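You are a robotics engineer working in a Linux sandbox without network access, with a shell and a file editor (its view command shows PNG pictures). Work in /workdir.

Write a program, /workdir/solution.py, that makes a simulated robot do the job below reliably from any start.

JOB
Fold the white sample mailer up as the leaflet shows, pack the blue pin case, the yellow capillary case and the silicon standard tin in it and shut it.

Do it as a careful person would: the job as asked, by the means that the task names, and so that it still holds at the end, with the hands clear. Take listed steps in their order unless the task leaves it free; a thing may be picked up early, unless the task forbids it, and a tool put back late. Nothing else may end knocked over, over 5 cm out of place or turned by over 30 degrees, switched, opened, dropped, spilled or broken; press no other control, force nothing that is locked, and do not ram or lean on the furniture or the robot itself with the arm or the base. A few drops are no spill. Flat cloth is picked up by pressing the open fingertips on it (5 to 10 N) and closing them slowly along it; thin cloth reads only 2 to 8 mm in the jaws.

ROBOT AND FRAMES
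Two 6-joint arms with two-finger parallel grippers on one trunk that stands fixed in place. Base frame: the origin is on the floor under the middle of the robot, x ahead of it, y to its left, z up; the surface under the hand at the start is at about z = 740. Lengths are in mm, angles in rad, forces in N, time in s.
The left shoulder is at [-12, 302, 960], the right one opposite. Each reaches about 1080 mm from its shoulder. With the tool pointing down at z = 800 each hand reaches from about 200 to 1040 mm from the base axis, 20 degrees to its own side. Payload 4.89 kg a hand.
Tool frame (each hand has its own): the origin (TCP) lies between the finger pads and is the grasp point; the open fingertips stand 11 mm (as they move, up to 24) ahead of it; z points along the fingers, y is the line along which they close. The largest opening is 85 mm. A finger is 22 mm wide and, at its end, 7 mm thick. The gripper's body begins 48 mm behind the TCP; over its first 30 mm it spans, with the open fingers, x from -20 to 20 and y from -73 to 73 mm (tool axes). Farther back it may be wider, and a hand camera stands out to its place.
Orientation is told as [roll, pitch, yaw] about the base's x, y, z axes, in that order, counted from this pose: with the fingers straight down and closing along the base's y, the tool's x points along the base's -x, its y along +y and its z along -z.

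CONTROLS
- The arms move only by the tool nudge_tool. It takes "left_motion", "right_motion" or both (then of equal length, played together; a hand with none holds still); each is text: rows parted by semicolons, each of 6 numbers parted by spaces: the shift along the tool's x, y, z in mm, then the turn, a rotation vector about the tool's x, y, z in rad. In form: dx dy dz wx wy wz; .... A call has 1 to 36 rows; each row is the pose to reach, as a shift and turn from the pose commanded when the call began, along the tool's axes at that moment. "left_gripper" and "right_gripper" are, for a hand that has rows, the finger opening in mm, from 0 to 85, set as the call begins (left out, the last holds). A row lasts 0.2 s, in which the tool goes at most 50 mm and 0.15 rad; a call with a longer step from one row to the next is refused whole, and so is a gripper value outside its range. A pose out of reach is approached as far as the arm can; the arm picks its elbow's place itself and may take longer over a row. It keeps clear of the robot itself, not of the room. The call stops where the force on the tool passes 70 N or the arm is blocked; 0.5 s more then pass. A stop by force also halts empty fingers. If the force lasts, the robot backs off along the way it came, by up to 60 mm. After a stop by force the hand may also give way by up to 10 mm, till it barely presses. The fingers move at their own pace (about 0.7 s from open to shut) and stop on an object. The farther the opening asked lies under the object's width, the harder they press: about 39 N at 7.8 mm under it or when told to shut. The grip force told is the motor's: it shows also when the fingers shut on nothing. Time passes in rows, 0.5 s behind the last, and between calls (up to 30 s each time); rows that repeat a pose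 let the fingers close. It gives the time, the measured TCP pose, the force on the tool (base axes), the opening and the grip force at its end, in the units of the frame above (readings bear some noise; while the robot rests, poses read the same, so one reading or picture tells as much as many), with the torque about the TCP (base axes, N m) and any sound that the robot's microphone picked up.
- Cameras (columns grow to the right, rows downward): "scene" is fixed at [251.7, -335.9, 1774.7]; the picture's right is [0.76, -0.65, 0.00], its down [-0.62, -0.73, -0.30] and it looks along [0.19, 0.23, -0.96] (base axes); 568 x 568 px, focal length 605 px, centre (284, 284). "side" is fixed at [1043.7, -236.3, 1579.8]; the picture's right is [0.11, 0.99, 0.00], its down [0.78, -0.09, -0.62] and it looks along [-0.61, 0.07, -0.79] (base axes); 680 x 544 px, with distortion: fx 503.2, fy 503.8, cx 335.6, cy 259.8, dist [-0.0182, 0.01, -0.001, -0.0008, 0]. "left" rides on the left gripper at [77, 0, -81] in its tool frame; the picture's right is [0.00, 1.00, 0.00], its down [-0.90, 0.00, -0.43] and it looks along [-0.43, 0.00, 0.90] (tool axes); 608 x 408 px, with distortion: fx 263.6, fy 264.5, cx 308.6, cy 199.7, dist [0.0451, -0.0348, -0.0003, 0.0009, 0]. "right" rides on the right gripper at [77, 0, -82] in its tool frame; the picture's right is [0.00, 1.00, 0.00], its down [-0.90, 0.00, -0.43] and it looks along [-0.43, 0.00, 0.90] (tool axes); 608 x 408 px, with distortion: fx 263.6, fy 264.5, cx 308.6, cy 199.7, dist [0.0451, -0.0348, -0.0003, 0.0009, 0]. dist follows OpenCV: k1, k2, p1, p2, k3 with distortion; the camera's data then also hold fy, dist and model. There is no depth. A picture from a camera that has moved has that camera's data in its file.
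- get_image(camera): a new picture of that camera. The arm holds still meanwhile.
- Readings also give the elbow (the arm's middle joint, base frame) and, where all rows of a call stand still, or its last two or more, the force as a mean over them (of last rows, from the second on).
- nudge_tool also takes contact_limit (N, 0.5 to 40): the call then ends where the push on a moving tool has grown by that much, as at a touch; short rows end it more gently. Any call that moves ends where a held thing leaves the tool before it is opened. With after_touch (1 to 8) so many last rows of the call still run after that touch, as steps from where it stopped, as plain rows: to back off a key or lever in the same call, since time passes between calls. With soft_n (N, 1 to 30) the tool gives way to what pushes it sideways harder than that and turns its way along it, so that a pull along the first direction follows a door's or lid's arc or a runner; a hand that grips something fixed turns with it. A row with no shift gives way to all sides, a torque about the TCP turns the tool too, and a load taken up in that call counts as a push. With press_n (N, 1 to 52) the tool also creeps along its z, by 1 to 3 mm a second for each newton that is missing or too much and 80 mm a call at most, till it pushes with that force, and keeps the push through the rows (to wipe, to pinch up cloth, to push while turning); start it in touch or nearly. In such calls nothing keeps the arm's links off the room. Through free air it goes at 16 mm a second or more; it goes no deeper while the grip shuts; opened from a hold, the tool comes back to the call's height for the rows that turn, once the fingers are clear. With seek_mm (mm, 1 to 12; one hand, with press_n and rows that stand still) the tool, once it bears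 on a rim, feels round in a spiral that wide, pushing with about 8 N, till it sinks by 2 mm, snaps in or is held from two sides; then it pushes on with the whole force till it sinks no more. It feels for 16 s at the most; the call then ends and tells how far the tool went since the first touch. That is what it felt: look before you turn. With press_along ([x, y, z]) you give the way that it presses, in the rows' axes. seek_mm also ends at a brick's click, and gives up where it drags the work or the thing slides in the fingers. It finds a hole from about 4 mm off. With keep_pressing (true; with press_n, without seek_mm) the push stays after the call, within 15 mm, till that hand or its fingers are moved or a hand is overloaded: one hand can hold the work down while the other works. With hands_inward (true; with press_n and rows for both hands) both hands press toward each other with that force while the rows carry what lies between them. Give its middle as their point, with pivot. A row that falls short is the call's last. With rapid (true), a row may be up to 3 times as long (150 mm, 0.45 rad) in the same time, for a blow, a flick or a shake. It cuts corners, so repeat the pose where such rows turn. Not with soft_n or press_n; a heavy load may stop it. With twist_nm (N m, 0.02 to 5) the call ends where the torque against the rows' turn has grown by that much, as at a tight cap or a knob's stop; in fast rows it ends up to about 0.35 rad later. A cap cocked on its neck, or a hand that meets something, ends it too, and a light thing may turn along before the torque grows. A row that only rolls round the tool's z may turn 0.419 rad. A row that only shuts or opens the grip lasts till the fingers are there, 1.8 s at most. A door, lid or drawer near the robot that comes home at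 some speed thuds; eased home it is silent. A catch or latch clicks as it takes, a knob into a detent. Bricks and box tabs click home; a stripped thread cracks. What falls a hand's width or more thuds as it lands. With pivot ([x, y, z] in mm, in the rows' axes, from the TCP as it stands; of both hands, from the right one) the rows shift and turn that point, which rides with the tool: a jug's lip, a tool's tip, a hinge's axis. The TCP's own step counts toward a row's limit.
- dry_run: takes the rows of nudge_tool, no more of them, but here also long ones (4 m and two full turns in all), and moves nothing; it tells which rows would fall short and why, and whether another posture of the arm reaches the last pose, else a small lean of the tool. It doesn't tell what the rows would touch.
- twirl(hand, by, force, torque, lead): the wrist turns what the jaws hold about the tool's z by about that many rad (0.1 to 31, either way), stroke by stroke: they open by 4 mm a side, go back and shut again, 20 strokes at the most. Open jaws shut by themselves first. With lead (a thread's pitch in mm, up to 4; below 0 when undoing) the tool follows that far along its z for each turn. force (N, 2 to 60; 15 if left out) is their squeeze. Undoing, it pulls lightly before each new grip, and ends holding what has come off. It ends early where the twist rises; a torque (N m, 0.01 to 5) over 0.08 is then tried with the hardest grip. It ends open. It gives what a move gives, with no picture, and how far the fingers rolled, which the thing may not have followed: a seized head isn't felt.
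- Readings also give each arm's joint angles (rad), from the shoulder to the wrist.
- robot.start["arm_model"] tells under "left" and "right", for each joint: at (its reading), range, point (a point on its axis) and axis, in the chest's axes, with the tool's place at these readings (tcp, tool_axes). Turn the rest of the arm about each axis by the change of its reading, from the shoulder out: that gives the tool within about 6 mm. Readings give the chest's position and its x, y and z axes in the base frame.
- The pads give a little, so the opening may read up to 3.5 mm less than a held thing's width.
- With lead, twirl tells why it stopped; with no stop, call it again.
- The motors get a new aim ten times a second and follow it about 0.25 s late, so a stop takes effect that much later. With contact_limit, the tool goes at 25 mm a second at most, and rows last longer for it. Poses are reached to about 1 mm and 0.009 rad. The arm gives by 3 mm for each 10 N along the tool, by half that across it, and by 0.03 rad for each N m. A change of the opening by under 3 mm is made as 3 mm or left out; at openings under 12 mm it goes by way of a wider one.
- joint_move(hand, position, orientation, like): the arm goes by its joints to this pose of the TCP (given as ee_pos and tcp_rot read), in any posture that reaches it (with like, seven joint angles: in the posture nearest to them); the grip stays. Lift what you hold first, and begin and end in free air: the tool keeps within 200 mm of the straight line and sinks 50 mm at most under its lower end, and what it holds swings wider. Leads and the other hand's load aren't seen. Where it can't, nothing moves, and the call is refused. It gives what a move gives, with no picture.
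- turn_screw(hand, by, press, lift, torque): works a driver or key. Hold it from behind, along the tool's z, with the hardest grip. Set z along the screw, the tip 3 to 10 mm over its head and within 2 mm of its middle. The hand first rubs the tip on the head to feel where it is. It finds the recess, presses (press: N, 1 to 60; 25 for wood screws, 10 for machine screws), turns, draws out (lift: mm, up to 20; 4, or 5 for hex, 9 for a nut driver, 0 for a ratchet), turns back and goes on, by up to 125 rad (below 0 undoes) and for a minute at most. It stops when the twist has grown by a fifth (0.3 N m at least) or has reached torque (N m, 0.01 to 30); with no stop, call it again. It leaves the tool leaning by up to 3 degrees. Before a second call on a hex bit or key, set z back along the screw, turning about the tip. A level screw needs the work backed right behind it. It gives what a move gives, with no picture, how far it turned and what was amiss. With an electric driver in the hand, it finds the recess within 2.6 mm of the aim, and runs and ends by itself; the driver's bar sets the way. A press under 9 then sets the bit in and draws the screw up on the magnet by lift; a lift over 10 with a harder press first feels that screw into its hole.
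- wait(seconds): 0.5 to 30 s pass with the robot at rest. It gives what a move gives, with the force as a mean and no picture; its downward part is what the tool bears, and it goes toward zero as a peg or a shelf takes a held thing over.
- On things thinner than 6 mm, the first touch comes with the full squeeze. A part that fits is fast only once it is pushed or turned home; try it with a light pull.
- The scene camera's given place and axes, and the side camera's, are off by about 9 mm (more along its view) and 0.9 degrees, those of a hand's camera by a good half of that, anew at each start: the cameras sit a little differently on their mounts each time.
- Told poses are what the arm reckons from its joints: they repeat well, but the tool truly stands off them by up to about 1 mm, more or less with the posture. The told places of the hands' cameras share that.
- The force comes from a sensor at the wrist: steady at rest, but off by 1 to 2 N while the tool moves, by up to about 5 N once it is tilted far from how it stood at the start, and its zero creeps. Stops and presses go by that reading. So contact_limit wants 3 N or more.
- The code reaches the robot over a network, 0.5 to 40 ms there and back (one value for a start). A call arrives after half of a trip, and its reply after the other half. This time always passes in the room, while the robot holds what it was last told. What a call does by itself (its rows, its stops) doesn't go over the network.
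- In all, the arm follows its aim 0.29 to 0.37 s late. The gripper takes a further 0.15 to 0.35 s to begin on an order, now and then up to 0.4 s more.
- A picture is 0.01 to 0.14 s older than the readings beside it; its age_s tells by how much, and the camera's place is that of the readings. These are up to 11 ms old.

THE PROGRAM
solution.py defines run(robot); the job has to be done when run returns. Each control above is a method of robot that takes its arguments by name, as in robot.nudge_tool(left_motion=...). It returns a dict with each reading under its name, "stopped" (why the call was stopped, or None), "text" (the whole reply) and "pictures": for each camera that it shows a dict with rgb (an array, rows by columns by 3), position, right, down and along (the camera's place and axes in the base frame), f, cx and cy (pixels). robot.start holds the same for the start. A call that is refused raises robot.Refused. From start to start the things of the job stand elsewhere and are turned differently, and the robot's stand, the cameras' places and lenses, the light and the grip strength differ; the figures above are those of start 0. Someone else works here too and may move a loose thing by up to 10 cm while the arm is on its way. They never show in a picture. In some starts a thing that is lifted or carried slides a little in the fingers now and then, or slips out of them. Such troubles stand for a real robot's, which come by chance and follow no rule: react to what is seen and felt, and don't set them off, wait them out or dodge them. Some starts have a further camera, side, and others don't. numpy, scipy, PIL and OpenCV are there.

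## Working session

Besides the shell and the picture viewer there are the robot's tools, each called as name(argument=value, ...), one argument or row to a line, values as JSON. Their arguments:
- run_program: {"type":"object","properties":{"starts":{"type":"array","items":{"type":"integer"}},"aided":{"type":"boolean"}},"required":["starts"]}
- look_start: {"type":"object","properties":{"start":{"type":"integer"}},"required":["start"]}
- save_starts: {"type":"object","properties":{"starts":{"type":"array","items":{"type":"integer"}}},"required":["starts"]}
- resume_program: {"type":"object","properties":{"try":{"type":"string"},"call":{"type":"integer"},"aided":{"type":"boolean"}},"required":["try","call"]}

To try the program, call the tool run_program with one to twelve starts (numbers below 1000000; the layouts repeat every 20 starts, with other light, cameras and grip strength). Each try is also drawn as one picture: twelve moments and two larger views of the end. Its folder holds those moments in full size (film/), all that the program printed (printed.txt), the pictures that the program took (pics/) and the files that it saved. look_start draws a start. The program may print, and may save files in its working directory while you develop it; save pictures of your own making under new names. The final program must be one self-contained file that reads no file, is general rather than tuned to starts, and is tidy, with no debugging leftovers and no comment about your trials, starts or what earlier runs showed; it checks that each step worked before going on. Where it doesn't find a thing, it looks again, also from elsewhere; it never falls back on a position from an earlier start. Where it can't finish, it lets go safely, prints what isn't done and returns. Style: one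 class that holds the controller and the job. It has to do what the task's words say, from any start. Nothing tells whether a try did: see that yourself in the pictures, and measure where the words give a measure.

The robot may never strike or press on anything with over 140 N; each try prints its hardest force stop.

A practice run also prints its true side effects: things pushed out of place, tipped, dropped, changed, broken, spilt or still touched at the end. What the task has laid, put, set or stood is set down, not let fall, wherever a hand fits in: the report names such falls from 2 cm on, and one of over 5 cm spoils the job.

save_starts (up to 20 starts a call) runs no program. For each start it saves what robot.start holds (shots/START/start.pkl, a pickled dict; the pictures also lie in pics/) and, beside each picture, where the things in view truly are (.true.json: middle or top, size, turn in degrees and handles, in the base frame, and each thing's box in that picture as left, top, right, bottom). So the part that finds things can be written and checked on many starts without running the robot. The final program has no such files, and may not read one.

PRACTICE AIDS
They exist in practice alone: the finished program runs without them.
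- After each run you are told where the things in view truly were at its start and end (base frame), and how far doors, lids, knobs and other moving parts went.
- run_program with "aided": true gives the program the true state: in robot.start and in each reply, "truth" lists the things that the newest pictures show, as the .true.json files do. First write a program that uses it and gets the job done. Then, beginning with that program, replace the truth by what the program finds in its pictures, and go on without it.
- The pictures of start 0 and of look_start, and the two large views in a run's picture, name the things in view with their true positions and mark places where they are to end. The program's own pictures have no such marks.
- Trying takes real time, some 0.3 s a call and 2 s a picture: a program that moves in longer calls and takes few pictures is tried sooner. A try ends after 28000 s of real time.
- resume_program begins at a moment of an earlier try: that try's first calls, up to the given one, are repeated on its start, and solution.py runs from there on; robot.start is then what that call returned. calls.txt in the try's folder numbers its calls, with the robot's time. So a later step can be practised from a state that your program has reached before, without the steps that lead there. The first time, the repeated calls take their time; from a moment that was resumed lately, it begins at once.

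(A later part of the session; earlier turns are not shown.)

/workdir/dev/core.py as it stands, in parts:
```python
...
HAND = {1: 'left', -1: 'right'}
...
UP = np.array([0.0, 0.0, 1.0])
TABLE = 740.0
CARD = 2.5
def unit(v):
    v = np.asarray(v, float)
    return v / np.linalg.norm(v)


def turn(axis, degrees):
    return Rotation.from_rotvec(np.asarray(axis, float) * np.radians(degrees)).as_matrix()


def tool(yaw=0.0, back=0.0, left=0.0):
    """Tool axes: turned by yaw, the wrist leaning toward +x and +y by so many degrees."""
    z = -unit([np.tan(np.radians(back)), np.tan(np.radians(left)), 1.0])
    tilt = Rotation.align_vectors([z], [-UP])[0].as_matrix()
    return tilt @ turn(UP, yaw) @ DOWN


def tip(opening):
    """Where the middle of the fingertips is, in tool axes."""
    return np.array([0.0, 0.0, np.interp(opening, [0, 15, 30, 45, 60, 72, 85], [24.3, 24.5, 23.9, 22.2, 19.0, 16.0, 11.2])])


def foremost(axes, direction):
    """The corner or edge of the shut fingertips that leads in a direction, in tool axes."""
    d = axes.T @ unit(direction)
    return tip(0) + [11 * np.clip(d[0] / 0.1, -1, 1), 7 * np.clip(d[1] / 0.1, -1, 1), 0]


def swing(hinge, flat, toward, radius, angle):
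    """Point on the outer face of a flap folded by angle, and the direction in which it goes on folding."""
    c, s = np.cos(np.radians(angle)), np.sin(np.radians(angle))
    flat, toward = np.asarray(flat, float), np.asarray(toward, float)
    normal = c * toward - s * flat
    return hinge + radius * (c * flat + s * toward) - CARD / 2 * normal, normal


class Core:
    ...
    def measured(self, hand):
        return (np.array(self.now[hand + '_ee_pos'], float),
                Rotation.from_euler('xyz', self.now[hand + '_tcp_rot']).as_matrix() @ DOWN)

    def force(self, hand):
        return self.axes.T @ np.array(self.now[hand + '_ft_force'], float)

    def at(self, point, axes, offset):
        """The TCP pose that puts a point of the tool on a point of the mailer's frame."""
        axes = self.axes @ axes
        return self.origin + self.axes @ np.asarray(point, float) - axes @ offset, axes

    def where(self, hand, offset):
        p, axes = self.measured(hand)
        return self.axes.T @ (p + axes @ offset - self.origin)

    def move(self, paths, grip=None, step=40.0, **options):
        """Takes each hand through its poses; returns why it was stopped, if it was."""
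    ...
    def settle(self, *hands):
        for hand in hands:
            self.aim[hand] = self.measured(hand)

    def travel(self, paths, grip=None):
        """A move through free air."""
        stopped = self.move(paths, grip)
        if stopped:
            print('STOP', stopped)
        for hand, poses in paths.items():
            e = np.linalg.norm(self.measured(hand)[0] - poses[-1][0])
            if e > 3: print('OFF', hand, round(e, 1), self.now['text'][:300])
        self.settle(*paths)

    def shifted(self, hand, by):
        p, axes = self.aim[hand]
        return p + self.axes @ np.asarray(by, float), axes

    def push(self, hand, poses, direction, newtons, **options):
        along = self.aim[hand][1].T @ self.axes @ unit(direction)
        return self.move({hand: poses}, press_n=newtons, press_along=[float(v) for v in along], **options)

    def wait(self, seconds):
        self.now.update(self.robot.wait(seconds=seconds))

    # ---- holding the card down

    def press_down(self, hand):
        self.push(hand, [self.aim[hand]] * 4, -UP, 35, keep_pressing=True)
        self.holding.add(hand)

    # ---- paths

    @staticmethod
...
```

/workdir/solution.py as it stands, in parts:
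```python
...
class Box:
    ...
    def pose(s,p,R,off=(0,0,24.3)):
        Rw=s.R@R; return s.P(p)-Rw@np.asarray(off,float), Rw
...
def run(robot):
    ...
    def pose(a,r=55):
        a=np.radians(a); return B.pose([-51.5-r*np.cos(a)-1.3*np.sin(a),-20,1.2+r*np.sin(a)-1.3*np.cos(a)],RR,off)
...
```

```bash
cd /workdir; python3 - <<'E'
s=open('dev/core.py').read()
s=s[:s.index('    # ---- holding the card down')]
s=s.replace('''    """The corner or edge of the shut fingertips that leads in a direction, in tool axes."""
    d = axes.T @ unit(direction)
    return tip(0) + [11 * np.clip(d[0] / 0.1, -1, 1), 7 * np.clip(d[1] / 0.1, -1, 1), 0]''','''    """The point of the tool that lies on a face which the shut fingertips push in a direction."""
    d = axes.T @ unit(direction)
    return tip(0) + d * (11 * abs(d[0]) + 7 * abs(d[1]))''')
open('dev/core.py','w').write(s)
E
cat > dev/steps.py <<'E'

class Steps(Core):
    # ---- holding the card down

    def hold(self, hand, x, y, axes, opening, height=130):
        above, near = (self.at((x, y, z), axes, tip(opening)) for z in (height, 14))
        self.travel({hand: [above, near]}, {hand: opening})
        self.push(hand, [self.aim[hand]] * 5, -UP, 35, keep_pressing=True)
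        self.note('hold', hand)

    def let_go(self, hand, height=130):
        p, axes = self.measured(hand)
        self.aim[hand] = (p - 10 * UP, axes)
        self.move({hand: [(p + 10 * UP, axes), (p + height * UP, axes)]})
        self.settle(hand)

    def raise_edge(self, hand, hinge, flat, radius, axes, corner, facing, newtons, last=52):
        """Lifts a flap that lies flat, by the friction of a fingertip pressed against its edge."""
        flat = np.asarray(flat, float)
        start = hinge + flat * radius - unit(facing) * 10
        self.travel({hand: [self.at([*start[:2], z], axes, corner) for z in (60, 6)]}, {hand: 0})
        self.move({hand: [self.at([*start[:2], -5], axes, corner)]}, step=2, contact_limit=4)
        self.note('touch', hand, self.where(hand, corner))
        self.move({hand: [self.shifted(hand, (0, 0, 0.3))]})
        self.push(hand, [self.aim[hand]] * 5, facing, newtons)
        self.note('edge', hand, self.where(hand, corner))
        for a0, a1 in ((0, 20), (20, last)):
            arc = [swing(hinge, flat, UP, radius, a)[0] for a in np.linspace(a0, a1, 8)]
            middle = np.radians((2 * a0 + a1) / 3)
            self.push(hand, [self.shifted(hand, q - arc[0]) for q in arc[1:]], np.cos(middle) * unit(facing) - np.sin(middle) * UP, newtons)
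            q = self.where(hand, corner) - hinge
            self.note('arc', hand, np.hypot(q @ flat, q[2]), np.degrees(np.arctan2(q[2], q @ flat)))

    def follow(self, hand, path, step=25):
        return self.move({hand: [self.at(*pose[1:]) for pose in path]}, step=step)

    # ---- paths

    @staticmethod
    def front_wall_path(angles, from_flat):
        hinge = np.array([-51.5, -35, CARD / 2])
        for angle in angles:
            stage = angle if from_flat else max(angle, 65)
            lean = np.interp(stage, [50, 65, 100, 146], [0, 25, 25, 35])
            axes = tool(0, -lean, -10)
            slid = np.interp(stage, [50, 65], [1, 12])
            if angle + lean < 90:
                point = swing(hinge, (-1, 0, 0), UP, 68, angle)[0] + slid * axes[:, 2]
            else:
                point = swing(hinge, (-1, 0, 0), UP, 68 - slid, angle)[0]
            yield angle, point, axes, tip(0) + [-11, 0, 0]

    @staticmethod
    def back_wall_path(angles, from_flat):
        for angle in angles:
            stage = angle if from_flat else max(angle, 65)
            lean = np.interp(stage, [50, 65, 100, 120, 146], [0, 25, 15, 25, 15])
            axes = tool(np.interp(stage, [50, 80], [-19, 0]), lean, np.interp(stage, [50, 65, 120, 135], [-10, -25, -25, -10]))
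            hinge = np.array([51.5, np.interp(angle, [120, 126, 136], [-102, -65, -30]), CARD / 2])
            slid = np.interp(stage, [50, 65, 95, 120, 126, 136], [1, 16, 25, 35, 45, 96])
            if angle + lean < 90:
                point = swing(hinge, (1, 0, 0), UP, 153, angle)[0] + slid * axes[:, 2]
            else:
                point = swing(hinge, (1, 0, 0), UP, 153 - slid, angle)[0]
            yield angle, point, axes, tip(0) + [11, 0, 0]

    @staticmethod
    def ear_path(side, end, wall, angles):
        """end: -1 for the front wall's ear, 1 for the back wall's."""
        rise = np.array([end * np.cos(np.radians(wall)), 0, np.sin(np.radians(wall))])
        inward = np.array([-end * rise[2], 0, end * rise[0]])
        hinge = np.array([end * 51.5, side * 84.7, CARD / 2]) + 22 * rise
        for angle in angles:
            if end > 0:
                axes = tool(side * np.interp(angle, [30, 130], [-90, 0]), np.interp(angle, [0, 50, 90, 130, 168], [28, 8, -5, -15, -18]),
                            side * np.interp(angle, [50, 90, 130, 168], [33, 33, 25, 15]))
                radius = np.interp(angle, [0, 90], [38, 35])
            else:
                axes = tool(0, np.interp(angle, [0, 60, 120], [-15, -10, 5]), side * np.interp(angle, [0, 60, 110, 168], [5, 28, 28, 10]))
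                radius = np.interp(angle, [40, 80, 130, 168], [35, 31, 31, 35])
            point, normal = swing(hinge, (0, side, 0), inward, radius, angle)
            yield angle, point, axes, foremost(axes, normal)

    # ---- the steps

    def fold_front_wall(self):
        self.travel({'right': [self.at((-135, -60, 170), tool(0, 0, -10), tip(0))]}, {'right': 0})
        self.hold('left', 28, -15, tool(0, 30), 85)
        self.locate('right')
        self.raise_edge('right', np.array([-51.5, -35, CARD / 2]), (-1, 0, 0), 68, tool(0, 0, -10), tip(0) + [-11, 0, 0], (1, 0, 0), 10)
        self.locate('right')
        self.follow('right', self.front_wall_path(np.linspace(57, 146, 14), True))
        self.wait(8)
        self.note('over', 'right'); self.show('over', 'right')
        self.follow('right', self.front_wall_path(np.linspace(130, 60, 6), False))
        self.settle('right')
        self.travel({'right': [self.shifted('right', (-20, -40, 110))]})
        self.let_go('left')

    def fold_back_wall(self):
        self.locate('left')
        self.travel({'right': [self.at((60, -200, 170), tool(), tip(0)), self.at((215, -110, 150), tool(-19, 0, -10), tip(0))]})
        self.hold('left', -12, -25, tool(0, -8), 85)
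        self.locate('right')
        self.raise_edge('right', np.array([51.5, -102, CARD / 2]), (1, 0, 0), 153, tool(-19, 0, -10), tip(0) + [11, 0, 0], (-0.947, 0.32, 0), 7)
        self.show('raised', 'left')
        self.follow('right', self.back_wall_path(np.linspace(57, 92, 6), True))
        self.note('up', 'right'); self.show('up', 'left')
        self.follow('right', self.back_wall_path(np.linspace(80, 36, 5), False))
        self.settle('right')
        self.let_go('left', 150)
        self.locate('left')
        self.hold('left', 0, 193, tool(-60), 60, 150)
        self.locate('right')
        self.follow('right', self.back_wall_path(np.linspace(41, 146, 22), False))
        self.wait(8)
        self.note('over', 'right'); self.show('over', 'left')
        self.follow('right', self.back_wall_path(np.linspace(140, 70, 12), False))
        self.settle('right')
        self.travel({'right': [self.shifted('right', (10, -100, 20))]})
        self.let_go('left', 150)

    def fold_ears(self, side):
        hand, other = HAND[side], HAND[-side]
        self.locate(other)
        self.hold(other, -8, -side * 75, tool(0, -8), 70, 150)
        for end in (1, -1):
            self.locate(hand)
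            path = list(self.ear_path(side, end, 87, np.linspace(-35, 168, 16)))
            _, point, axes, offset = path[0]
            self.travel({hand: [self.at(point + [0, side * 70, 130], axes, offset), self.at(point + [0, side * 25, 40], axes, offset), self.at(point, axes, offset)]}, {hand: 0})
            self.follow(hand, path[1:])
            self.wait(2)
            self.note('over', hand); self.show('over', other)
            self.follow(hand, path[-3:3:-2])
            self.settle(hand)
            self.travel({hand: [self.shifted(hand, (0, side * 30, 40)), self.shifted(hand, (0, side * 70, 130))]})
            self.show('ear', hand)
        self.let_go(other, 150)
E
cat > dev/devrun.py <<'E'

class Dev(Steps):
    T = {}
    def look(self, cam):
        reply = self.robot.get_image(camera=cam)
        for t in reply.get('truth', []):
            self.T[t['name'].replace('white sample mailer', 'M')] = dict(t, when=self.now['clock'])
        return reply['pictures'][cam]

    def fresh(self):
        return {k: v for k, v in self.T.items() if v['when'] == self.now['clock']}

    def locate(self, cam):
        self.look(cam)
        for c in ('scene', 'left', 'right'):
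            if 'M' not in self.fresh(): self.look(c)
        m = self.T['M']
        self.origin, self.axes = np.array([*m['centre'][:2], TABLE]), turn(UP, m['yaw'] + 90)
        self.report('loc')

    def report(self, tag):
        T = self.fresh(); m = T.get('M', {})
        short = lambda k: ''.join(w[0] if w in ('left', 'right', 'wall') else w[:3].title() for w in k[2:].split())
        print('%s t=%.0f' % (tag, self.now['clock']), m.get('centre'), m.get('yaw'), m.get('tilt') or '', ' '.join('%s=%.0f' % (short(k), v['now']) for k, v in sorted(T.items()) if 'now' in v and abs(v['now']) > 1.5))

    def show(self, tag, *cams):
        for c in cams: self.look(c)
        self.look('scene')
        self.report(' ' + tag)

    def note(self, tag, hand, *values):
        import re
        sound = re.findall(r'[^.\n]*(?:click|thud|crack|sound)[^.\n]*', self.now['text'])
        print('  ', tag, hand[0], 'F', np.round(self.force(hand), 1), 'w %.1f' % self.now[hand + '_grip_width'], *[np.round(v, 1) for v in values], *sound)

E
cat > dev/mk.sh <<'E'
#!/bin/bash
# usage: mk.sh 'stage; stage'
cd /workdir
{ cat dev/core.py dev/steps.py dev/devrun.py; echo "def run(robot):"; echo "    j = Dev(robot); j.locate('scene')"; echo "$1" | sed 's/^/    /'; } > solution.py
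python3 -c "import solution"
E
chmod +x dev/mk.sh; dev/mk.sh "j.travel({'left':[j.at((20,40,200),tool(),tip(85))],'right':[j.at((-100,-200,200),tool(),tip(85))]})
j.fold_front_wall(); j.fold_back_wall(); j.fold_ears(-1); j.show('end','left','right')"
```

```text
(no output)
```

run_program(
  starts=[12,13,15],
  aided=true,
)

```text
start 12: the program ran to its end; ended at 119 s after 76 calls; force stops 0; side effects: none; picture: runs/014_start12/film.png
truly, at the start (base frame, mm): white sample mailer middle [466.0, 17.0, 741.0], turned -90.0 degrees; blue pin case middle [616.0, -293.0, 756.0], turned -92.0 degrees; white sample mailer inside top [470.0, 17.0, 743.0], turned -90.0 degrees; yellow capillary case middle [536.0, -290.0, 756.0], turned -92.0 degrees; silicon standard tin middle [590.0, 328.0, 756.0], turned 141.0 degrees; dispatch board middle [571.0, -291.0, 744.0], turned -92.0 degrees; lint-free cloth middle [716.0, -548.0, 851.0], its own corners [[811.0, -612.0, 851.0], [781.0, -458.0, 852.0], [626.0, -486.0, 853.0], [657.0, -640.0, 851.0]], 100% lying open; white sample mailer left lid wing middle [634.0, 120.0, 741.0], turned to 0.0 degrees (shut 90.0, open 0.0); white sample mailer left back ear middle [549.0, 125.0, 741.0], turned to 0.0 degrees (shut 90.0, open 0.0); standards board middle [597.0, 336.0, 744.0], turned 141.0 degrees; white sample mailer right inner wall middle [468.0, -179.0, 741.0], turned to -0.0 degrees (shut 90.0, open 0.0); white sample mailer left inner wall middle [464.0, 213.0, 741.0], turned to -0.0 degrees (shut 90.0, open 0.0); white sample mailer left wall top middle [465.0, 177.0, 741.0], turned to -0.0 degrees (shut 90.0, open 0.0); white sample mailer left outer wall middle [465.0, 139.0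, 741.0], turned to -0.0 degrees (shut 90.0, open 0.0); white sample mailer right wall top middle [468.0, -143.0, 741.0], turned to -0.0 degrees (shut 90.0, open 0.0); white sample mailer lid middle [636.0, 18.0, 741.0], turned to -0.0 degrees (shut 90.0, open 0.0)
truly, at the end (base frame, mm): white sample mailer middle [468.0, 16.0, 742.0], turned -89.0 degrees; blue pin case middle [616.0, -293.0, 756.0], turned -92.0 degrees; white sample mailer inside top [472.0, 16.0, 743.0], turned -89.0 degrees; yellow capillary case middle [536.0, -290.0, 756.0], turned -92.0 degrees; silicon standard tin middle [590.0, 328.0, 756.0], turned 141.0 degrees; white sample mailer left outer wall middle [467.0, 139.0, 742.0], turned to 0.0 degrees (shut 90.0, open 0.0); white sample mailer left front ear middle [383.0, 123.0, 742.0], turned to 0.0 degrees (shut 90.0, open 0.0); white sample mailer left wall top middle [466.0, 176.0, 742.0], turned to 0.1 degrees (shut 90.0, open 0.0); white sample mailer left back ear middle [551.0, 125.0, 742.0], turned to 0.0 degrees (shut 90.0, open 0.0); white sample mailer front wall middle [383.0, 15.0, 742.0], turned to 0.7 degrees (shut 90.0, open 0.0); white sample mailer left inner wall middle [466.0, 212.0, 742.0], turned to 0.3 degrees (shut 90.0, open 0.0); white sample mailer back wall middle [554.0, 17.0, 742.0], turned to -0.0 degrees (shut 90.0, open 0.0); white sample mailer right inner wall middle [471.0, -180.0, 742.0], turned to -0.0 degrees (shut 90.0, open 0.0); white sample mailer right wall top middle [471.0, -144.0, 742.0], turned to -0.0 degrees (shut 90.0, open 0.0); white sample mailer left lid wing middle [636.0, 121.0, 742.0], turned to 0.0 degrees (shut 90.0, open 0.0); white sample mailer right outer wall middle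 [470.0, -106.0, 742.0], turned to 0.0 degrees (shut 90.0, open 0.0)
truly, parts that move: white sample mailer left lid wing turns from 90 (shut) to 0 (open) degrees: 0 at the start, 0 to 0 on the way, 0 at the end; white sample mailer left back ear turns from 90 (shut) to 0 (open) degrees: 0 at the start, 0 to 0 on the way, 0 at the end; white sample mailer right inner wall turns from 90 (shut) to 0 (open) degrees: -0 at the start, -0 to -0 on the way, -0 at the end; white sample mailer left inner wall turns from 90 (shut) to 0 (open) degrees: -0 at the start, -0 to 0.3 on the way, 0.3 at the end; white sample mailer left wall top turns from 90 (shut) to 0 (open) degrees: -0 at the start, -0.3 to 0.1 on the way, 0.1 at the end; white sample mailer left outer wall turns from 90 (shut) to 0 (open) degrees: -0 at the start, -0 to -0 on the way, 0 at the end; white sample mailer right wall top turns from 90 (shut) to 0 (open) degrees: -0 at the start, -0 to -0 on the way, -0 at the end; white sample mailer lid turns from 90 (shut) to 0 (open) degrees: -0 at the start, -0 to 0.3 on the way, 0.2 at the end
loc t=0 [466.0, 17.0, 741.0] -90.0  
   hold l F [-8.2  2.5 33.2] w 85.6
loc t=7 [466.0, 17.0, 741.0] -90.0  
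   touch r F [ 0.7 -0.1  0.4] w 0.0 [-130.   -34.5    0.8]
   edge r F [-7.1 -1.8  0.6] w 0.0 [-117.5  -33.9    0.6]
   arc r F [ 0.1  0.1 -0.3] w 0.0 54.9 23.4
   arc r F [ 0.8 -0.2 -0.3] w 0.0 47.0 71.1
loc t=17 [469.0, 16.0, 741.0] -89.0  
   over r F [1.  2.2 0.5] w 0.0
 over t=29 [469.0, 16.0, 741.0] -89.0  
loc t=34 [468.0, 17.0, 742.0] -89.0  
   hold l F [-5.5  5.9 33.5] w 85.6
loc t=40 [468.0, 17.0, 741.0] -89.0  
   touch r F [1.6 0.2 1.4] w 0.0 [ 213.3 -104.8    1.7]
   edge r F [ 1.4 -0.  -0.1] w 0.0 [ 204.6 -102.1    2.4]
   arc r F [ 0.9  0.3 -0.5] w 0.0 145.3 21.2
   arc r F [0.9 0.3 0. ] w 0.0 133.5 57.1
 raised t=50 [468.0, 16.0, 741.0] -89.0  
   up r F [ 1.5 -0.9 -0.1] w 0.0
 up t=52 [468.0, 16.0, 741.0] -89.0  
loc t=56 [468.0, 16.0, 742.0] -89.0  
   hold l F [-5.6  4.4 32.6] w 62.3
loc t=61 [468.0, 16.0, 742.0] -89.0  
   over r F [ 0.9 -0.2  0. ] w 0.0
 over t=76 [468.0, 16.0, 742.0] -89.0  
loc t=82 [468.0, 16.0, 742.0] -89.0  
   hold l F [-7.3  2.  33.3] w 72.9
loc t=87 [468.0, 16.0, 741.0] -89.0  
   over r F [0.8 1.2 0.3] w 0.0
 over t=99 [468.0, 16.0, 741.0] -89.0  
 ear t=103 [468.0, 16.0, 741.0] -89.0  
loc t=103 [468.0, 16.0, 741.0] -89.0  
   over r F [ 0.5 -0.   0.1] w 0.0
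 over t=114 [468.0, 16.0, 741.0] -89.0  
 ear t=118 [469.0, 16.0, 741.0] -89.0  
 end t=118 [468.0, 16.0, 742.0] -89.0

start 13: the program ran to its end; ended at 122 s after 77 calls; force stops 0; side effects: none; picture: runs/014_start13/film.png
truly, at the start (base frame, mm): white sample mailer middle [406.0, 83.0, 741.0], turned -140.0 degrees; blue pin case middle [484.0, -327.0, 756.0], turned 114.0 degrees; white sample mailer inside top [409.0, 80.0, 743.0], turned -140.0 degrees; yellow capillary case middle [557.0, -295.0, 756.0], turned 114.0 degrees; silicon standard tin middle [498.0, 331.0, 756.0], turned -151.0 degrees; dispatch board middle [525.0, -309.0, 744.0], turned 114.0 degrees; blue lab t-shirt middle [777.0, 339.0, 788.0], its own corners (two of the hem, then the upper outer ends) [[769.0, 433.0, 748.0], [796.0, 328.0, 746.0], [648.0, 418.0, 756.0], [837.0, 408.0, 745.0]], the middle of its top edge [745.0, 228.0, 748.0], 12% lying open; white sample mailer left inner wall middle [557.0, 209.0, 741.0], turned to -0.0 degrees (shut 90.0, open 0.0); laundry basket middle [755.0, 330.0, 785.0], turned -180.0 degrees; mailer leaflet middle [773.0, -28.0, 873.0], turned -95.0 degrees; lint-free cloth middle [617.0, -598.0, 851.0], its own corners [[712.0, -662.0, 851.0], [681.0, -508.0, 852.0], [526.0, -536.0, 853.0], [557.0, -690.0, 851.0]], 100% lying open; white sample mailer left wall top middle [529.0, 185.0, 741.0], turned to -0.0 degrees (shut 90.0, open 0.0); sponge middle [810.0, -600.0, 866.0]; standards board middle [494.0, 340.0, 744.0], turned -151.0 degrees; white sample mailer left outer wall middle [500.0, 161.0, 741.0], turned to -0.0 degrees (shut 90.0, open 0.0); white sample mailer tuck flap middle [566.0, -109.0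, 741.0], turned to -0.0 degrees (shut 90.0, open 0.0)
truly, at the end (base frame, mm): white sample mailer middle [407.0, 83.0, 742.0], turned -140.0 degrees; blue pin case middle [484.0, -327.0, 756.0], turned 114.0 degrees; white sample mailer inside top [409.0, 80.0, 743.0], turned -140.0 degrees; yellow capillary case middle [557.0, -295.0, 756.0], turned 114.0 degrees; silicon standard tin middle [498.0, 331.0, 756.0], turned -151.0 degrees; white sample mailer left outer wall middle [501.0, 161.0, 742.0], turned to 0.0 degrees (shut 90.0, open 0.0); white sample mailer left front ear middle [436.0, 216.0, 742.0], turned to 0.0 degrees (shut 90.0, open 0.0); white sample mailer left wall top middle [530.0, 185.0, 742.0], turned to 0.0 degrees (shut 90.0, open 0.0); white sample mailer left back ear middle [543.0, 87.0, 742.0], turned to 0.0 degrees (shut 90.0, open 0.0); white sample mailer front wall middle [352.0, 148.0, 742.0], turned to 0.0 degrees (shut 90.0, open 0.0); white sample mailer left inner wall middle [558.0, 208.0, 742.0], turned to 0.4 degrees (shut 90.0, open 0.0); white sample mailer back wall middle [462.0, 17.0, 742.0], turned to -0.0 degrees (shut 90.0, open 0.0); white sample mailer right inner wall middle [256.0, -43.0, 742.0], turned to -0.0 degrees (shut 90.0, open 0.0); white sample mailer right wall top middle [284.0, -20.0, 742.0], turned to -0.0 degrees (shut 90.0, open 0.0); white sample mailer right outer wall middle [313.0, 4.0, 742.0], turned to 0.0 degrees (shut 90.0, open 0.0); white sample mailer right front ear middle [270.0, 78.0, 742.0], turned to 0.0 degrees (shut 90.0, open 0.0)
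truly, parts that move: white sample mailer left inner wall turns from 90 (shut) to 0 (open) degrees: -0 at the start, -0 to 0.4 on the way, 0.4 at the end; white sample mailer left wall top turns from 90 (shut) to 0 (open) degrees: -0 at the start, -0.4 to -0 on the way, 0 at the end; white sample mailer left outer wall turns from 90 (shut) to 0 (open) degrees: -0 at the start, -0 to -0 on the way, 0 at the end; white sample mailer tuck flap turns from 90 (shut) to 0 (open) degrees: -0 at the start, -0 to -0 on the way, 0 at the end; white sample mailer back wall turns from 90 (shut) to 0 (open) degrees: -0 at the start, -0 to -0 on the way, -0 at the end; white sample mailer left back ear turns from 90 (shut) to 0 (open) degrees: 0 at the start, 0 to 0 on the way, 0 at the end; white sample mailer right front ear turns from 90 (shut) to 0 (open) degrees: -0 at the start, -0 to -0 on the way, 0 at the end; white sample mailer right inner wall turns from 90 (shut) to 0 (open) degrees: -0 at the start, -0 to -0 on the way, -0 at the end
loc t=0 [406.0, 83.0, 741.0] -140.0  
OFF left 28.9 clock: 8.2
left_ee_pos: [416.2, 47.3, 792.6]
left_tcp_rot: [-0.007, 0.523, -0.876]
left_ft_force: [0.9, 2.8, 0.0]
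left_ft_torque: [-0.4, 0.15, 0.17]
left_grip_width: 85.1
left_grasp_force: 0.1
left_joint angles: [0.606, 0.602, 0.0, 1.691, 1.782, 1.696, -0.234]
left_elbow: [254.1, 277.0, 1310.0]
left
   hold l F [-1.7  2.5 -0.1] w 85.1
loc t=9 [406.0, 83.0, 741.0] -140.0  
OFF right 92.2 clock: 10.4
left_ee_pos: [416.3, 47.1, 776.8]
left_tcp_rot: [-0.007, 0.523, -0.876]
left_ft_force: [1.4, 3.1, 0.4]
left_still pressing with: 35
left_ft_torque: [-0.41, 0.19, 0.19]
left_grip_width: 85.1
left_grasp_force: 0.1
left_joint angles: [0.606, 0.628, 0.0, 1.698, 1.817, 1.696, -0.236]
left_elb
   touch r F [ 0.1 -0.1  0.8] w 0.0 [-128.1  -42.7   86. ]
   edge r F [-0.3 -0.   0.6] w 0.0 [-127.4  -42.5   86.5]
   arc r F [-0.6  0.5 -0.1] w 0.0 119.6 63.2
   arc r F [-0.7  0.2  0.1] w 0.0 127.6 83.7
loc t=20 [406.0, 83.0, 741.0] -140.0  
   over r F [-0.4  0.   0.9] w 0.0
 over t=29 [406.0, 83.0, 741.0] -140.0  
OFF right 91.7 clock: 32.1
left_ee_pos: [416.2, 47.0, 776.9]
left_tcp_rot: [-0.007, 0.523, -0.876]
left_ft_force: [1.3, 2.9, 0.0]
left_still pressing with: 35
left_ft_torque: [-0.37, 0.19, 0.19]
left_grip_width: 85.1
left_grasp_force: 0.0
left_joint angles: [0.606, 0.628, 0.0, 1.698, 1.817, 1.696, -0.236]
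left_elb
loc t=34 [406.0, 83.0, 741.0] -140.0  
   hold l F [-4.9 -1.6 32.9] w 85.6
loc t=41 [406.0, 83.0, 741.0] -140.0  
   touch r F [-0.1  0.2  0.7] w 0.0 [ 213.8 -105.1    1.2]
   edge r F [ 0.  -0.4  0.2] w 0.0 [ 205.4 -102.1    1.4]
   arc r F [-0.3 -0.1 -0.1] w 0.0 142.9 21.1
   arc r F [ 0.2 -0.1  0. ] w 0.0 134.3 56.7
 raised t=51 [406.0, 83.0, 741.0] -140.0  
   up r F [ 0.4 -0.6  0. ] w 0.0
 up t=53 [406.0, 83.0, 741.0] -140.0  
loc t=57 [406.0, 83.0, 742.0] -140.0  
   hold l F [-3.5 -1.7 31.9] w 62.0
loc t=63 [406.0, 83.0, 742.0] -140.0  
   over r F [-0.1 -0.2  0.4] w 0.0
 over t=77 [406.0, 83.0, 742.0] -140.0  
loc t=83 [406.0, 83.0, 742.0] -140.0  
   hold l F [-5.5 -1.1 32.9] w 73.3
loc t=88 [406.0, 83.0, 741.0] -140.0  
   over r F [-0.8  0.7  0.1] w 0.0
 over t=100 [407.0, 83.0, 741.0] -140.0  
 ear t=106 [407.0, 83.0, 741.0] -140.0  
loc t=106 [407.0, 83.0, 741.0] -140.0  
   over r F [ 0.4 -0.   0.1] w 0.0
 over t=117 [407.0, 83.0, 741.0] -140.0  
 ear t=121 [407.0, 83.0, 741.0] -140.0  
 end t=122 [407.0, 83.0, 742.0] -140.0

start 15: the program ran to its end; ended at 122 s after 76 calls; force stops 0; side effects: none; picture: runs/014_start15/film.png
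truly, at the start (base frame, mm): white sample mailer middle [376.0, 8.0, 741.0], turned -58.0 degrees; blue pin case middle [597.0, -270.0, 756.0], turned -81.0 degrees; white sample mailer inside top [379.0, 11.0, 743.0], turned -58.0 degrees; yellow capillary case middle [518.0, -283.0, 756.0], turned -81.0 degrees; silicon standard tin middle [418.0, 382.0, 756.0], turned 109.0 degrees; blue lab t-shirt middle [777.0, 388.0, 788.0], its own corners (two of the hem, then the upper outer ends) [[769.0, 482.0, 748.0], [797.0, 378.0, 746.0], [648.0, 468.0, 756.0], [837.0, 458.0, 745.0]], the middle of its top edge [745.0, 277.0, 748.0], 12% lying open; dispatch board middle [553.0, -277.0, 744.0], turned -81.0 degrees; laundry basket middle [755.0, 380.0, 785.0], turned 180.0 degrees; white sample mailer right inner wall middle [479.0, -158.0, 741.0], turned to -0.0 degrees (shut 90.0, open 0.0); white sample mailer tuck flap middle [588.0, 140.0, 741.0], turned to -0.0 degrees (shut 90.0, open 0.0); white sample mailer right wall top middle [460.0, -127.0, 741.0], turned to -0.0 degrees (shut 90.0, open 0.0); white sample mailer right outer wall middle [440.0, -96.0, 741.0], turned to -0.0 degrees (shut 90.0, open 0.0); white sample mailer left lid wing middle [466.0, 184.0, 741.0], turned to 0.0 degrees (shut 90.0, open 0.0); lint-free cloth middle [616.0, -548.0, 851.0], its own corners [[711.0, -612.0, 851.0], [681.0, -458.0, 852.0], [526.0, -486.0, 853.0], [557.0, -640.0, 851.0]], 100% lying open; white sample mailer right front ear middle [361.0, -127.0, 741.0], turned to -0.0 degrees (shut 90.0, open 0.0); white sample mailer lid middle [520.0, 98.0, 741.0], turned to -0.0 degrees (shut 90.0, open 0.0)
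truly, at the end (base frame, mm): white sample mailer middle [377.0, 8.0, 742.0], turned -58.0 degrees; blue pin case middle [597.0, -270.0, 756.0], turned -81.0 degrees; white sample mailer inside top [381.0, 10.0, 743.0], turned -58.0 degrees; yellow capillary case middle [518.0, -283.0, 756.0], turned -81.0 degrees; silicon standard tin middle [418.0, 382.0, 756.0], turned 109.0 degrees; white sample mailer left outer wall middle [312.0, 112.0, 742.0], turned to -0.0 degrees (shut 90.0, open 0.0); white sample mailer left front ear middle [249.0, 55.0, 742.0], turned to 0.0 degrees (shut 90.0, open 0.0); white sample mailer left wall top middle [293.0, 144.0, 742.0], turned to 0.1 degrees (shut 90.0, open 0.0); white sample mailer left back ear middle [392.0, 144.0, 742.0], turned to 0.1 degrees (shut 90.0, open 0.0); white sample mailer front wall middle [305.0, -37.0, 742.0], turned to 0.8 degrees (shut 90.0, open 0.0); white sample mailer left inner wall middle [273.0, 175.0, 742.0], turned to 0.3 degrees (shut 90.0, open 0.0); white sample mailer back wall middle [450.0, 54.0, 742.0], turned to 0.2 degrees (shut 90.0, open 0.0); white sample mailer right inner wall middle [481.0, -158.0, 742.0], turned to -0.0 degrees (shut 90.0, open 0.0); white sample mailer right wall top middle [462.0, -127.0, 742.0], turned to -0.0 degrees (shut 90.0, open 0.0); white sample mailer right outer wall middle [442.0, -96.0, 742.0], turned to 0.0 degrees (shut 90.0, open 0.0); white sample mailer right front ear middle [363.0, -128.0, 742.0], turned to 0.0 degrees (shut 90.0, open 0.0)
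truly, parts that move: white sample mailer right inner wall turns from 90 (shut) to 0 (open) degrees: -0 at the start, -0 to -0 on the way, -0 at the end; white sample mailer tuck flap turns from 90 (shut) to 0 (open) degrees: -0 at the start, -0 to 0.2 on the way, 0.2 at the end; white sample mailer right wall top turns from 90 (shut) to 0 (open) degrees: -0 at the start, -0 to -0 on the way, -0 at the end; white sample mailer right outer wall turns from 90 (shut) to 0 (open) degrees: -0 at the start, -0 to -0 on the way, 0 at the end; white sample mailer left lid wing turns from 90 (shut) to 0 (open) degrees: 0 at the start, 0 to 0.1 on the way, 0.1 at the end; white sample mailer right front ear turns from 90 (shut) to 0 (open) degrees: -0 at the start, -0 to -0 on the way, 0 at the end; white sample mailer lid turns from 90 (shut) to 0 (open) degrees: -0 at the start, -0.3 to -0 on the way, -0.3 at the end; white sample mailer back wall turns from 90 (shut) to 0 (open) degrees: -0 at the start, -0 to 0.2 on the way, 0.2 at the end
loc t=0 [376.0, 8.0, 741.0] -58.0  
   hold l F [-5.8  8.1 33.3] w 85.5
loc t=8 [376.0, 8.0, 741.0] -58.0  
   touch r F [0.5 0.5 0.7] w 0.0 [-130.1  -34.7    0.5]
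   edge r F [-8.3 -1.8  2.1] w 0.0 [-119.3  -34.9    0.2]
   arc r F [ 0.1  0.2 -0.1] w 0.0 56.4 22.3
   arc r F [-0.5  0.7  0.1] w 0.0 48.0 67.9
loc t=18 [377.0, 9.0, 741.0] -58.0  
   over r F [-0.9 -1.9  1. ] w 0.0
 over t=30 [377.0, 9.0, 741.0] -58.0  
loc t=36 [377.0, 9.0, 742.0] -58.0  
   hold l F [ 2.7  4.7 31.1] w 85.9
loc t=43 [377.0, 8.0, 741.0] -58.0  
   touch r F [-0.1  0.3  0.4] w 0.0 [ 213.7 -104.8    2. ]
   edge r F [ 1.6 -0.1  0.4] w 0.0 [ 204.8 -101.6    2.3]
   arc r F [ 0.5  0.5 -0.3] w 0.0 150.4 20.5
   arc r F [0.5 0.3 0.2] w 0.0 137.8 55.1
 raised t=52 [377.0, 8.0, 741.0] -58.0  
   up r F [ 1.6  1.1 -0.2] w 0.0
 up t=56 [377.0, 8.0, 741.0] -58.0  
loc t=60 [377.0, 8.0, 741.0] -58.0  
   hold l F [-4.1  6.5 33. ] w 63.1
loc t=65 [377.0, 8.0, 742.0] -58.0  
   over r F [0.5 1.  0.5] w 0.0
 over t=79 [377.0, 8.0, 742.0] -58.0  
loc t=85 [377.0, 8.0, 742.0] -58.0  
   hold l F [-1.1  3.7 32.2] w 74.1
loc t=90 [377.0, 8.0, 741.0] -58.0  
   over r F [-0.5 -0.6  0.5] w 0.0
 over t=102 [377.0, 8.0, 741.0] -58.0  
 ear t=106 [377.0, 8.0, 741.0] -58.0  
loc t=106 [377.0, 8.0, 741.0] -58.0  
   over r F [ 0.9 -0.3  0.3] w 0.0
 over t=117 [377.0, 8.0, 741.0] -58.0  
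 ear t=121 [377.0, 8.0, 741.0] -58.0  
 end t=122 [377.0, 8.0, 742.0] -58.0
```

```bash
cd /workdir; ls runs/014_start13 runs/014_start13/film; head -12 runs/014_start13/calls.txt; python3 - <<'E'
import cv2,numpy as np,glob
fs=sorted(glob.glob('runs/014_start12/pics/*_right.png'))
print(fs)
a=cv2.imread(fs[1]); b=cv2.imread(sorted(glob.glob('runs/014_start13/film/*.png'))[1])
b=cv2.resize(b,(int(b.shape[1]*816/b.shape[0]),816))
a=np.vstack([cv2.rotate(cv2.imread(f),cv2.ROTATE_180) for f in fs[1:3]])
cv2.imwrite('pics/a.png',np.hstack([a,b]))
E
```

```text
runs/014_start13:
calls.txt
film
film.png
pics
printed.txt
solution.py

runs/014_start13/film:
00_0s.png
01_6s.png
02_29s.png
03_37s.png
04_49s.png
05_60s.png
06_77s.png
07_89s.png
08_100s.png
09_107s.png
10_121s.png
11_122s.png
1 0.1 s get_image
2 4.0 s nudge_tool
3 6.1 s nudge_tool
4 8.2 s nudge_tool
5 9.1 s nudge_tool
6 9.1 s get_image
7 10.4 s nudge_tool
8 12.7 s nudge_tool
9 13.8 s nudge_tool
10 14.6 s nudge_tool
11 15.5 s nudge_tool
12 17.6 s nudge_tool
['runs/014_start12/pics/000_right.png', 'runs/014_start12/pics/007_right.png', 'runs/014_start12/pics/016_right.png', 'runs/014_start12/pics/020_right.png', 'runs/014_start12/pics/030_right.png', 'runs/014_start12/pics/050_right.png', 'runs/014_start12/pics/065_right.png', 'runs/014_start12/pics/074_right.png', 'runs/014_start12/pics/076_right.png', 'runs/014_start12/pics/085_right.png', 'runs/014_start12/pics/089_right.png']
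```

View /workdir/pics/a.png

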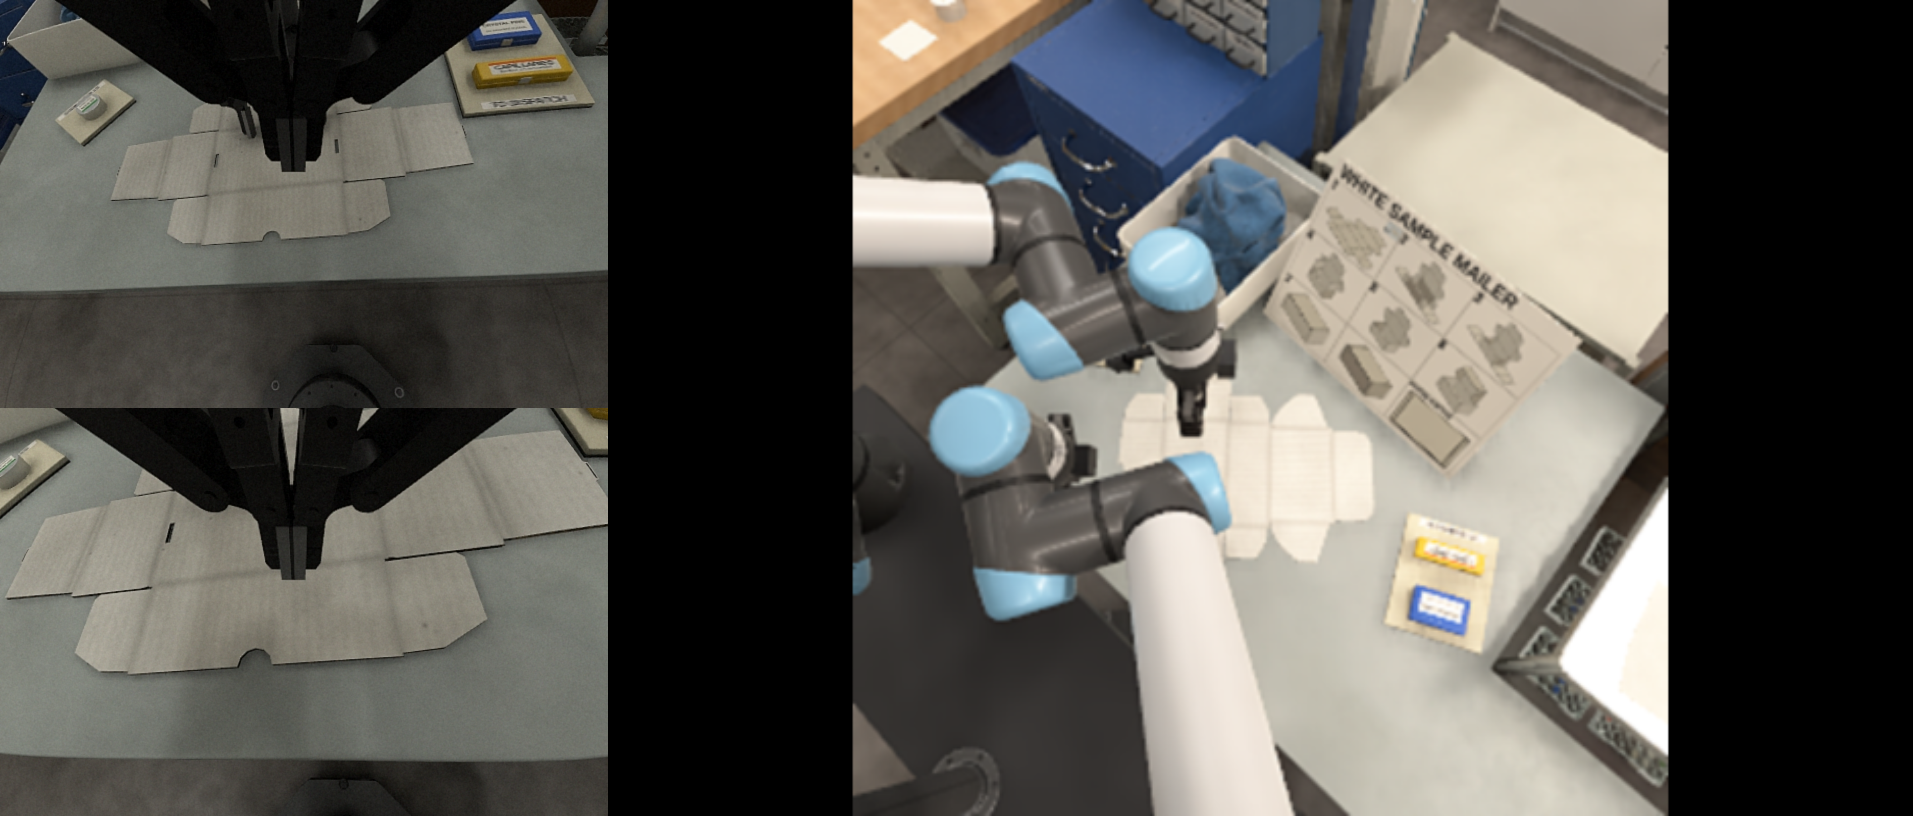

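```bash
cd /workdir; python3 - <<'E'
s=open('dev/devrun.py').read()
s=s.replace("\nclass Dev(Steps):","\ndef print(*a):\n    with open('log.txt', 'a') as f: f.write(' '.join(map(str, a)) + '\\n')\n\n\nclass Dev(Steps):")
open('dev/devrun.py','w').write(s)
s=open('dev/core.py').read()
s=s.replace("print('OFF', hand, round(e, 1), self.now['text'][:300])","print('OFF', hand, round(e, 1), [l for l in self.now['text'].split('\\n') if not l.startswith(('left', 'right', 'chest', 'clock'))])")
open('dev/core.py','w').write(s)
E
dev/mk.sh "j.travel({'left':[j.at((20,40,200),tool(),tip(85))],'right':[j.at((-135,-60,170),tool(),tip(0))]},{'right':0})
j.hold('left', 28, -15, tool(0, 30), 85)
print(j.now['text'])
for yaw,lean,P,up in ((0,10,10,.3),(0,0,10,.3),(0,0,16,.3),(90,10,10,.3),(90,0,10,.3),(90,0,7,.3),(90,0,10,0),(0,0,10,0)):
    j.locate('scene')
    ax=tool(yaw,0,-lean); c=tip(0)+ax.T@[11 if yaw==0 else 7,0,0]; h='right'
    j.travel({h:[j.at((-127,-35,z),ax,c) for z in (20,6)]})
    j.move({h:[j.at((-127,-35,-5),ax,c)]},step=2,contact_limit=4); j.note('touch %s'%((yaw,lean,P,up),),h,j.where(h,c))
    if up: j.move({h:[j.shifted(h,(0,0,up))]})
    j.push(h,[j.aim[h]]*7,(1,0,0),P); j.note('edge',h,j.where(h,c))
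    for k in range(2):
        j.push(h,[j.shifted(h,(0.4*i/2,0,5.5*i/2)) for i in (1,2)],(1,0,-0.1),P); j.note('up',h,j.where(h,c))
    j.show('lift','left')
    j.travel({h:[j.shifted(h,(-20,0,5))]})"
```

```text
(no output)
```

run_program(
  starts=[12],
  aided=true,
)

```text
start 12: the program ran to its end; ended at 76 s after 82 calls; force stops 0; side effects: mailer is still touched; picture: runs/015_start12/film.png
truly, at the start (base frame, mm): white sample mailer middle [466.0, 17.0, 741.0], turned -90.0 degrees; blue pin case middle [616.0, -293.0, 756.0], turned -92.0 degrees; white sample mailer inside top [470.0, 17.0, 743.0], turned -90.0 degrees; yellow capillary case middle [536.0, -290.0, 756.0], turned -92.0 degrees; silicon standard tin middle [590.0, 328.0, 756.0], turned 141.0 degrees; dispatch board middle [571.0, -291.0, 744.0], turned -92.0 degrees; lint-free cloth middle [716.0, -548.0, 851.0], its own corners [[811.0, -612.0, 851.0], [781.0, -458.0, 852.0], [626.0, -486.0, 853.0], [657.0, -640.0, 851.0]], 100% lying open; white sample mailer left lid wing middle [634.0, 120.0, 741.0], turned to 0.0 degrees (shut 90.0, open 0.0); white sample mailer left back ear middle [549.0, 125.0, 741.0], turned to 0.0 degrees (shut 90.0, open 0.0); standards board middle [597.0, 336.0, 744.0], turned 141.0 degrees; white sample mailer right inner wall middle [468.0, -179.0, 741.0], turned to -0.0 degrees (shut 90.0, open 0.0); white sample mailer left inner wall middle [464.0, 213.0, 741.0], turned to -0.0 degrees (shut 90.0, open 0.0); white sample mailer left wall top middle [465.0, 177.0, 741.0], turned to -0.0 degrees (shut 90.0, open 0.0); white sample mailer left outer wall middle [465.0, 139.0, 741.0], turned to -0.0 degrees (shut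 90.0, open 0.0); white sample mailer right wall top middle [468.0, -143.0, 741.0], turned to -0.0 degrees (shut 90.0, open 0.0); white sample mailer lid middle [636.0, 18.0, 741.0], turned to -0.0 degrees (shut 90.0, open 0.0)
truly, at the end (base frame, mm): white sample mailer middle [472.0, 16.0, 741.0], turned -89.0 degrees; blue pin case middle [616.0, -293.0, 756.0], turned -92.0 degrees; white sample mailer inside top [476.0, 16.0, 743.0], turned -89.0 degrees; yellow capillary case middle [536.0, -290.0, 756.0], turned -92.0 degrees; silicon standard tin middle [590.0, 328.0, 756.0], turned 141.0 degrees; white sample mailer back wall middle [558.0, 18.0, 742.0], turned to 0.0 degrees (shut 90.0, open 0.0); white sample mailer front wall middle [387.0, 14.0, 742.0], turned to -0.0 degrees (shut 90.0, open 0.0); white sample mailer right front ear middle [391.0, -94.0, 742.0], turned to 0.0 degrees (shut 90.0, open 0.0); white sample mailer right back ear middle [559.0, -90.0, 742.0], turned to 0.0 degrees (shut 90.0, open 0.0); white sample mailer right outer wall middle [475.0, -107.0, 742.0], turned to 0.0 degrees (shut 90.0, open 0.0); white sample mailer left back ear middle [554.0, 126.0, 742.0], turned to 0.0 degrees (shut 90.0, open 0.0); white sample mailer lid middle [642.0, 20.0, 742.0], turned to -0.0 degrees (shut 90.0, open 0.0); white sample mailer left outer wall middle [469.0, 138.0, 742.0], turned to 0.2 degrees (shut 90.0, open 0.0); white sample mailer right wall top middle [476.0, -144.0, 742.0], turned to -0.0 degrees (shut 90.0, open 0.0); white sample mailer left front ear middle [386.0, 121.0, 742.0], turned to 0.0 degrees (shut 90.0, open 0.0); white sample mailer right lid wing middle [644.0, -82.0, 742.0], turned to 0.0 degrees (shut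 90.0, open 0.0)
truly, parts that move: white sample mailer left lid wing turns from 90 (shut) to 0 (open) degrees: 0 at the start, 0 to 0 on the way, 0 at the end; white sample mailer left back ear turns from 90 (shut) to 0 (open) degrees: 0 at the start, 0 to 0 on the way, 0 at the end; white sample mailer right inner wall turns from 90 (shut) to 0 (open) degrees: -0 at the start, -0 to -0 on the way, -0 at the end; white sample mailer left inner wall turns from 90 (shut) to 0 (open) degrees: -0 at the start, -0 to -0 on the way, -0 at the end; white sample mailer left wall top turns from 90 (shut) to 0 (open) degrees: -0 at the start, -0 to -0 on the way, -0 at the end; white sample mailer left outer wall turns from 90 (shut) to 0 (open) degrees: -0 at the start, -0 to 0.2 on the way, 0.2 at the end; white sample mailer right wall top turns from 90 (shut) to 0 (open) degrees: -0 at the start, -0 to -0 on the way, -0 at the end; white sample mailer lid turns from 90 (shut) to 0 (open) degrees: -0 at the start, -0 to -0 on the way, -0 at the end
```

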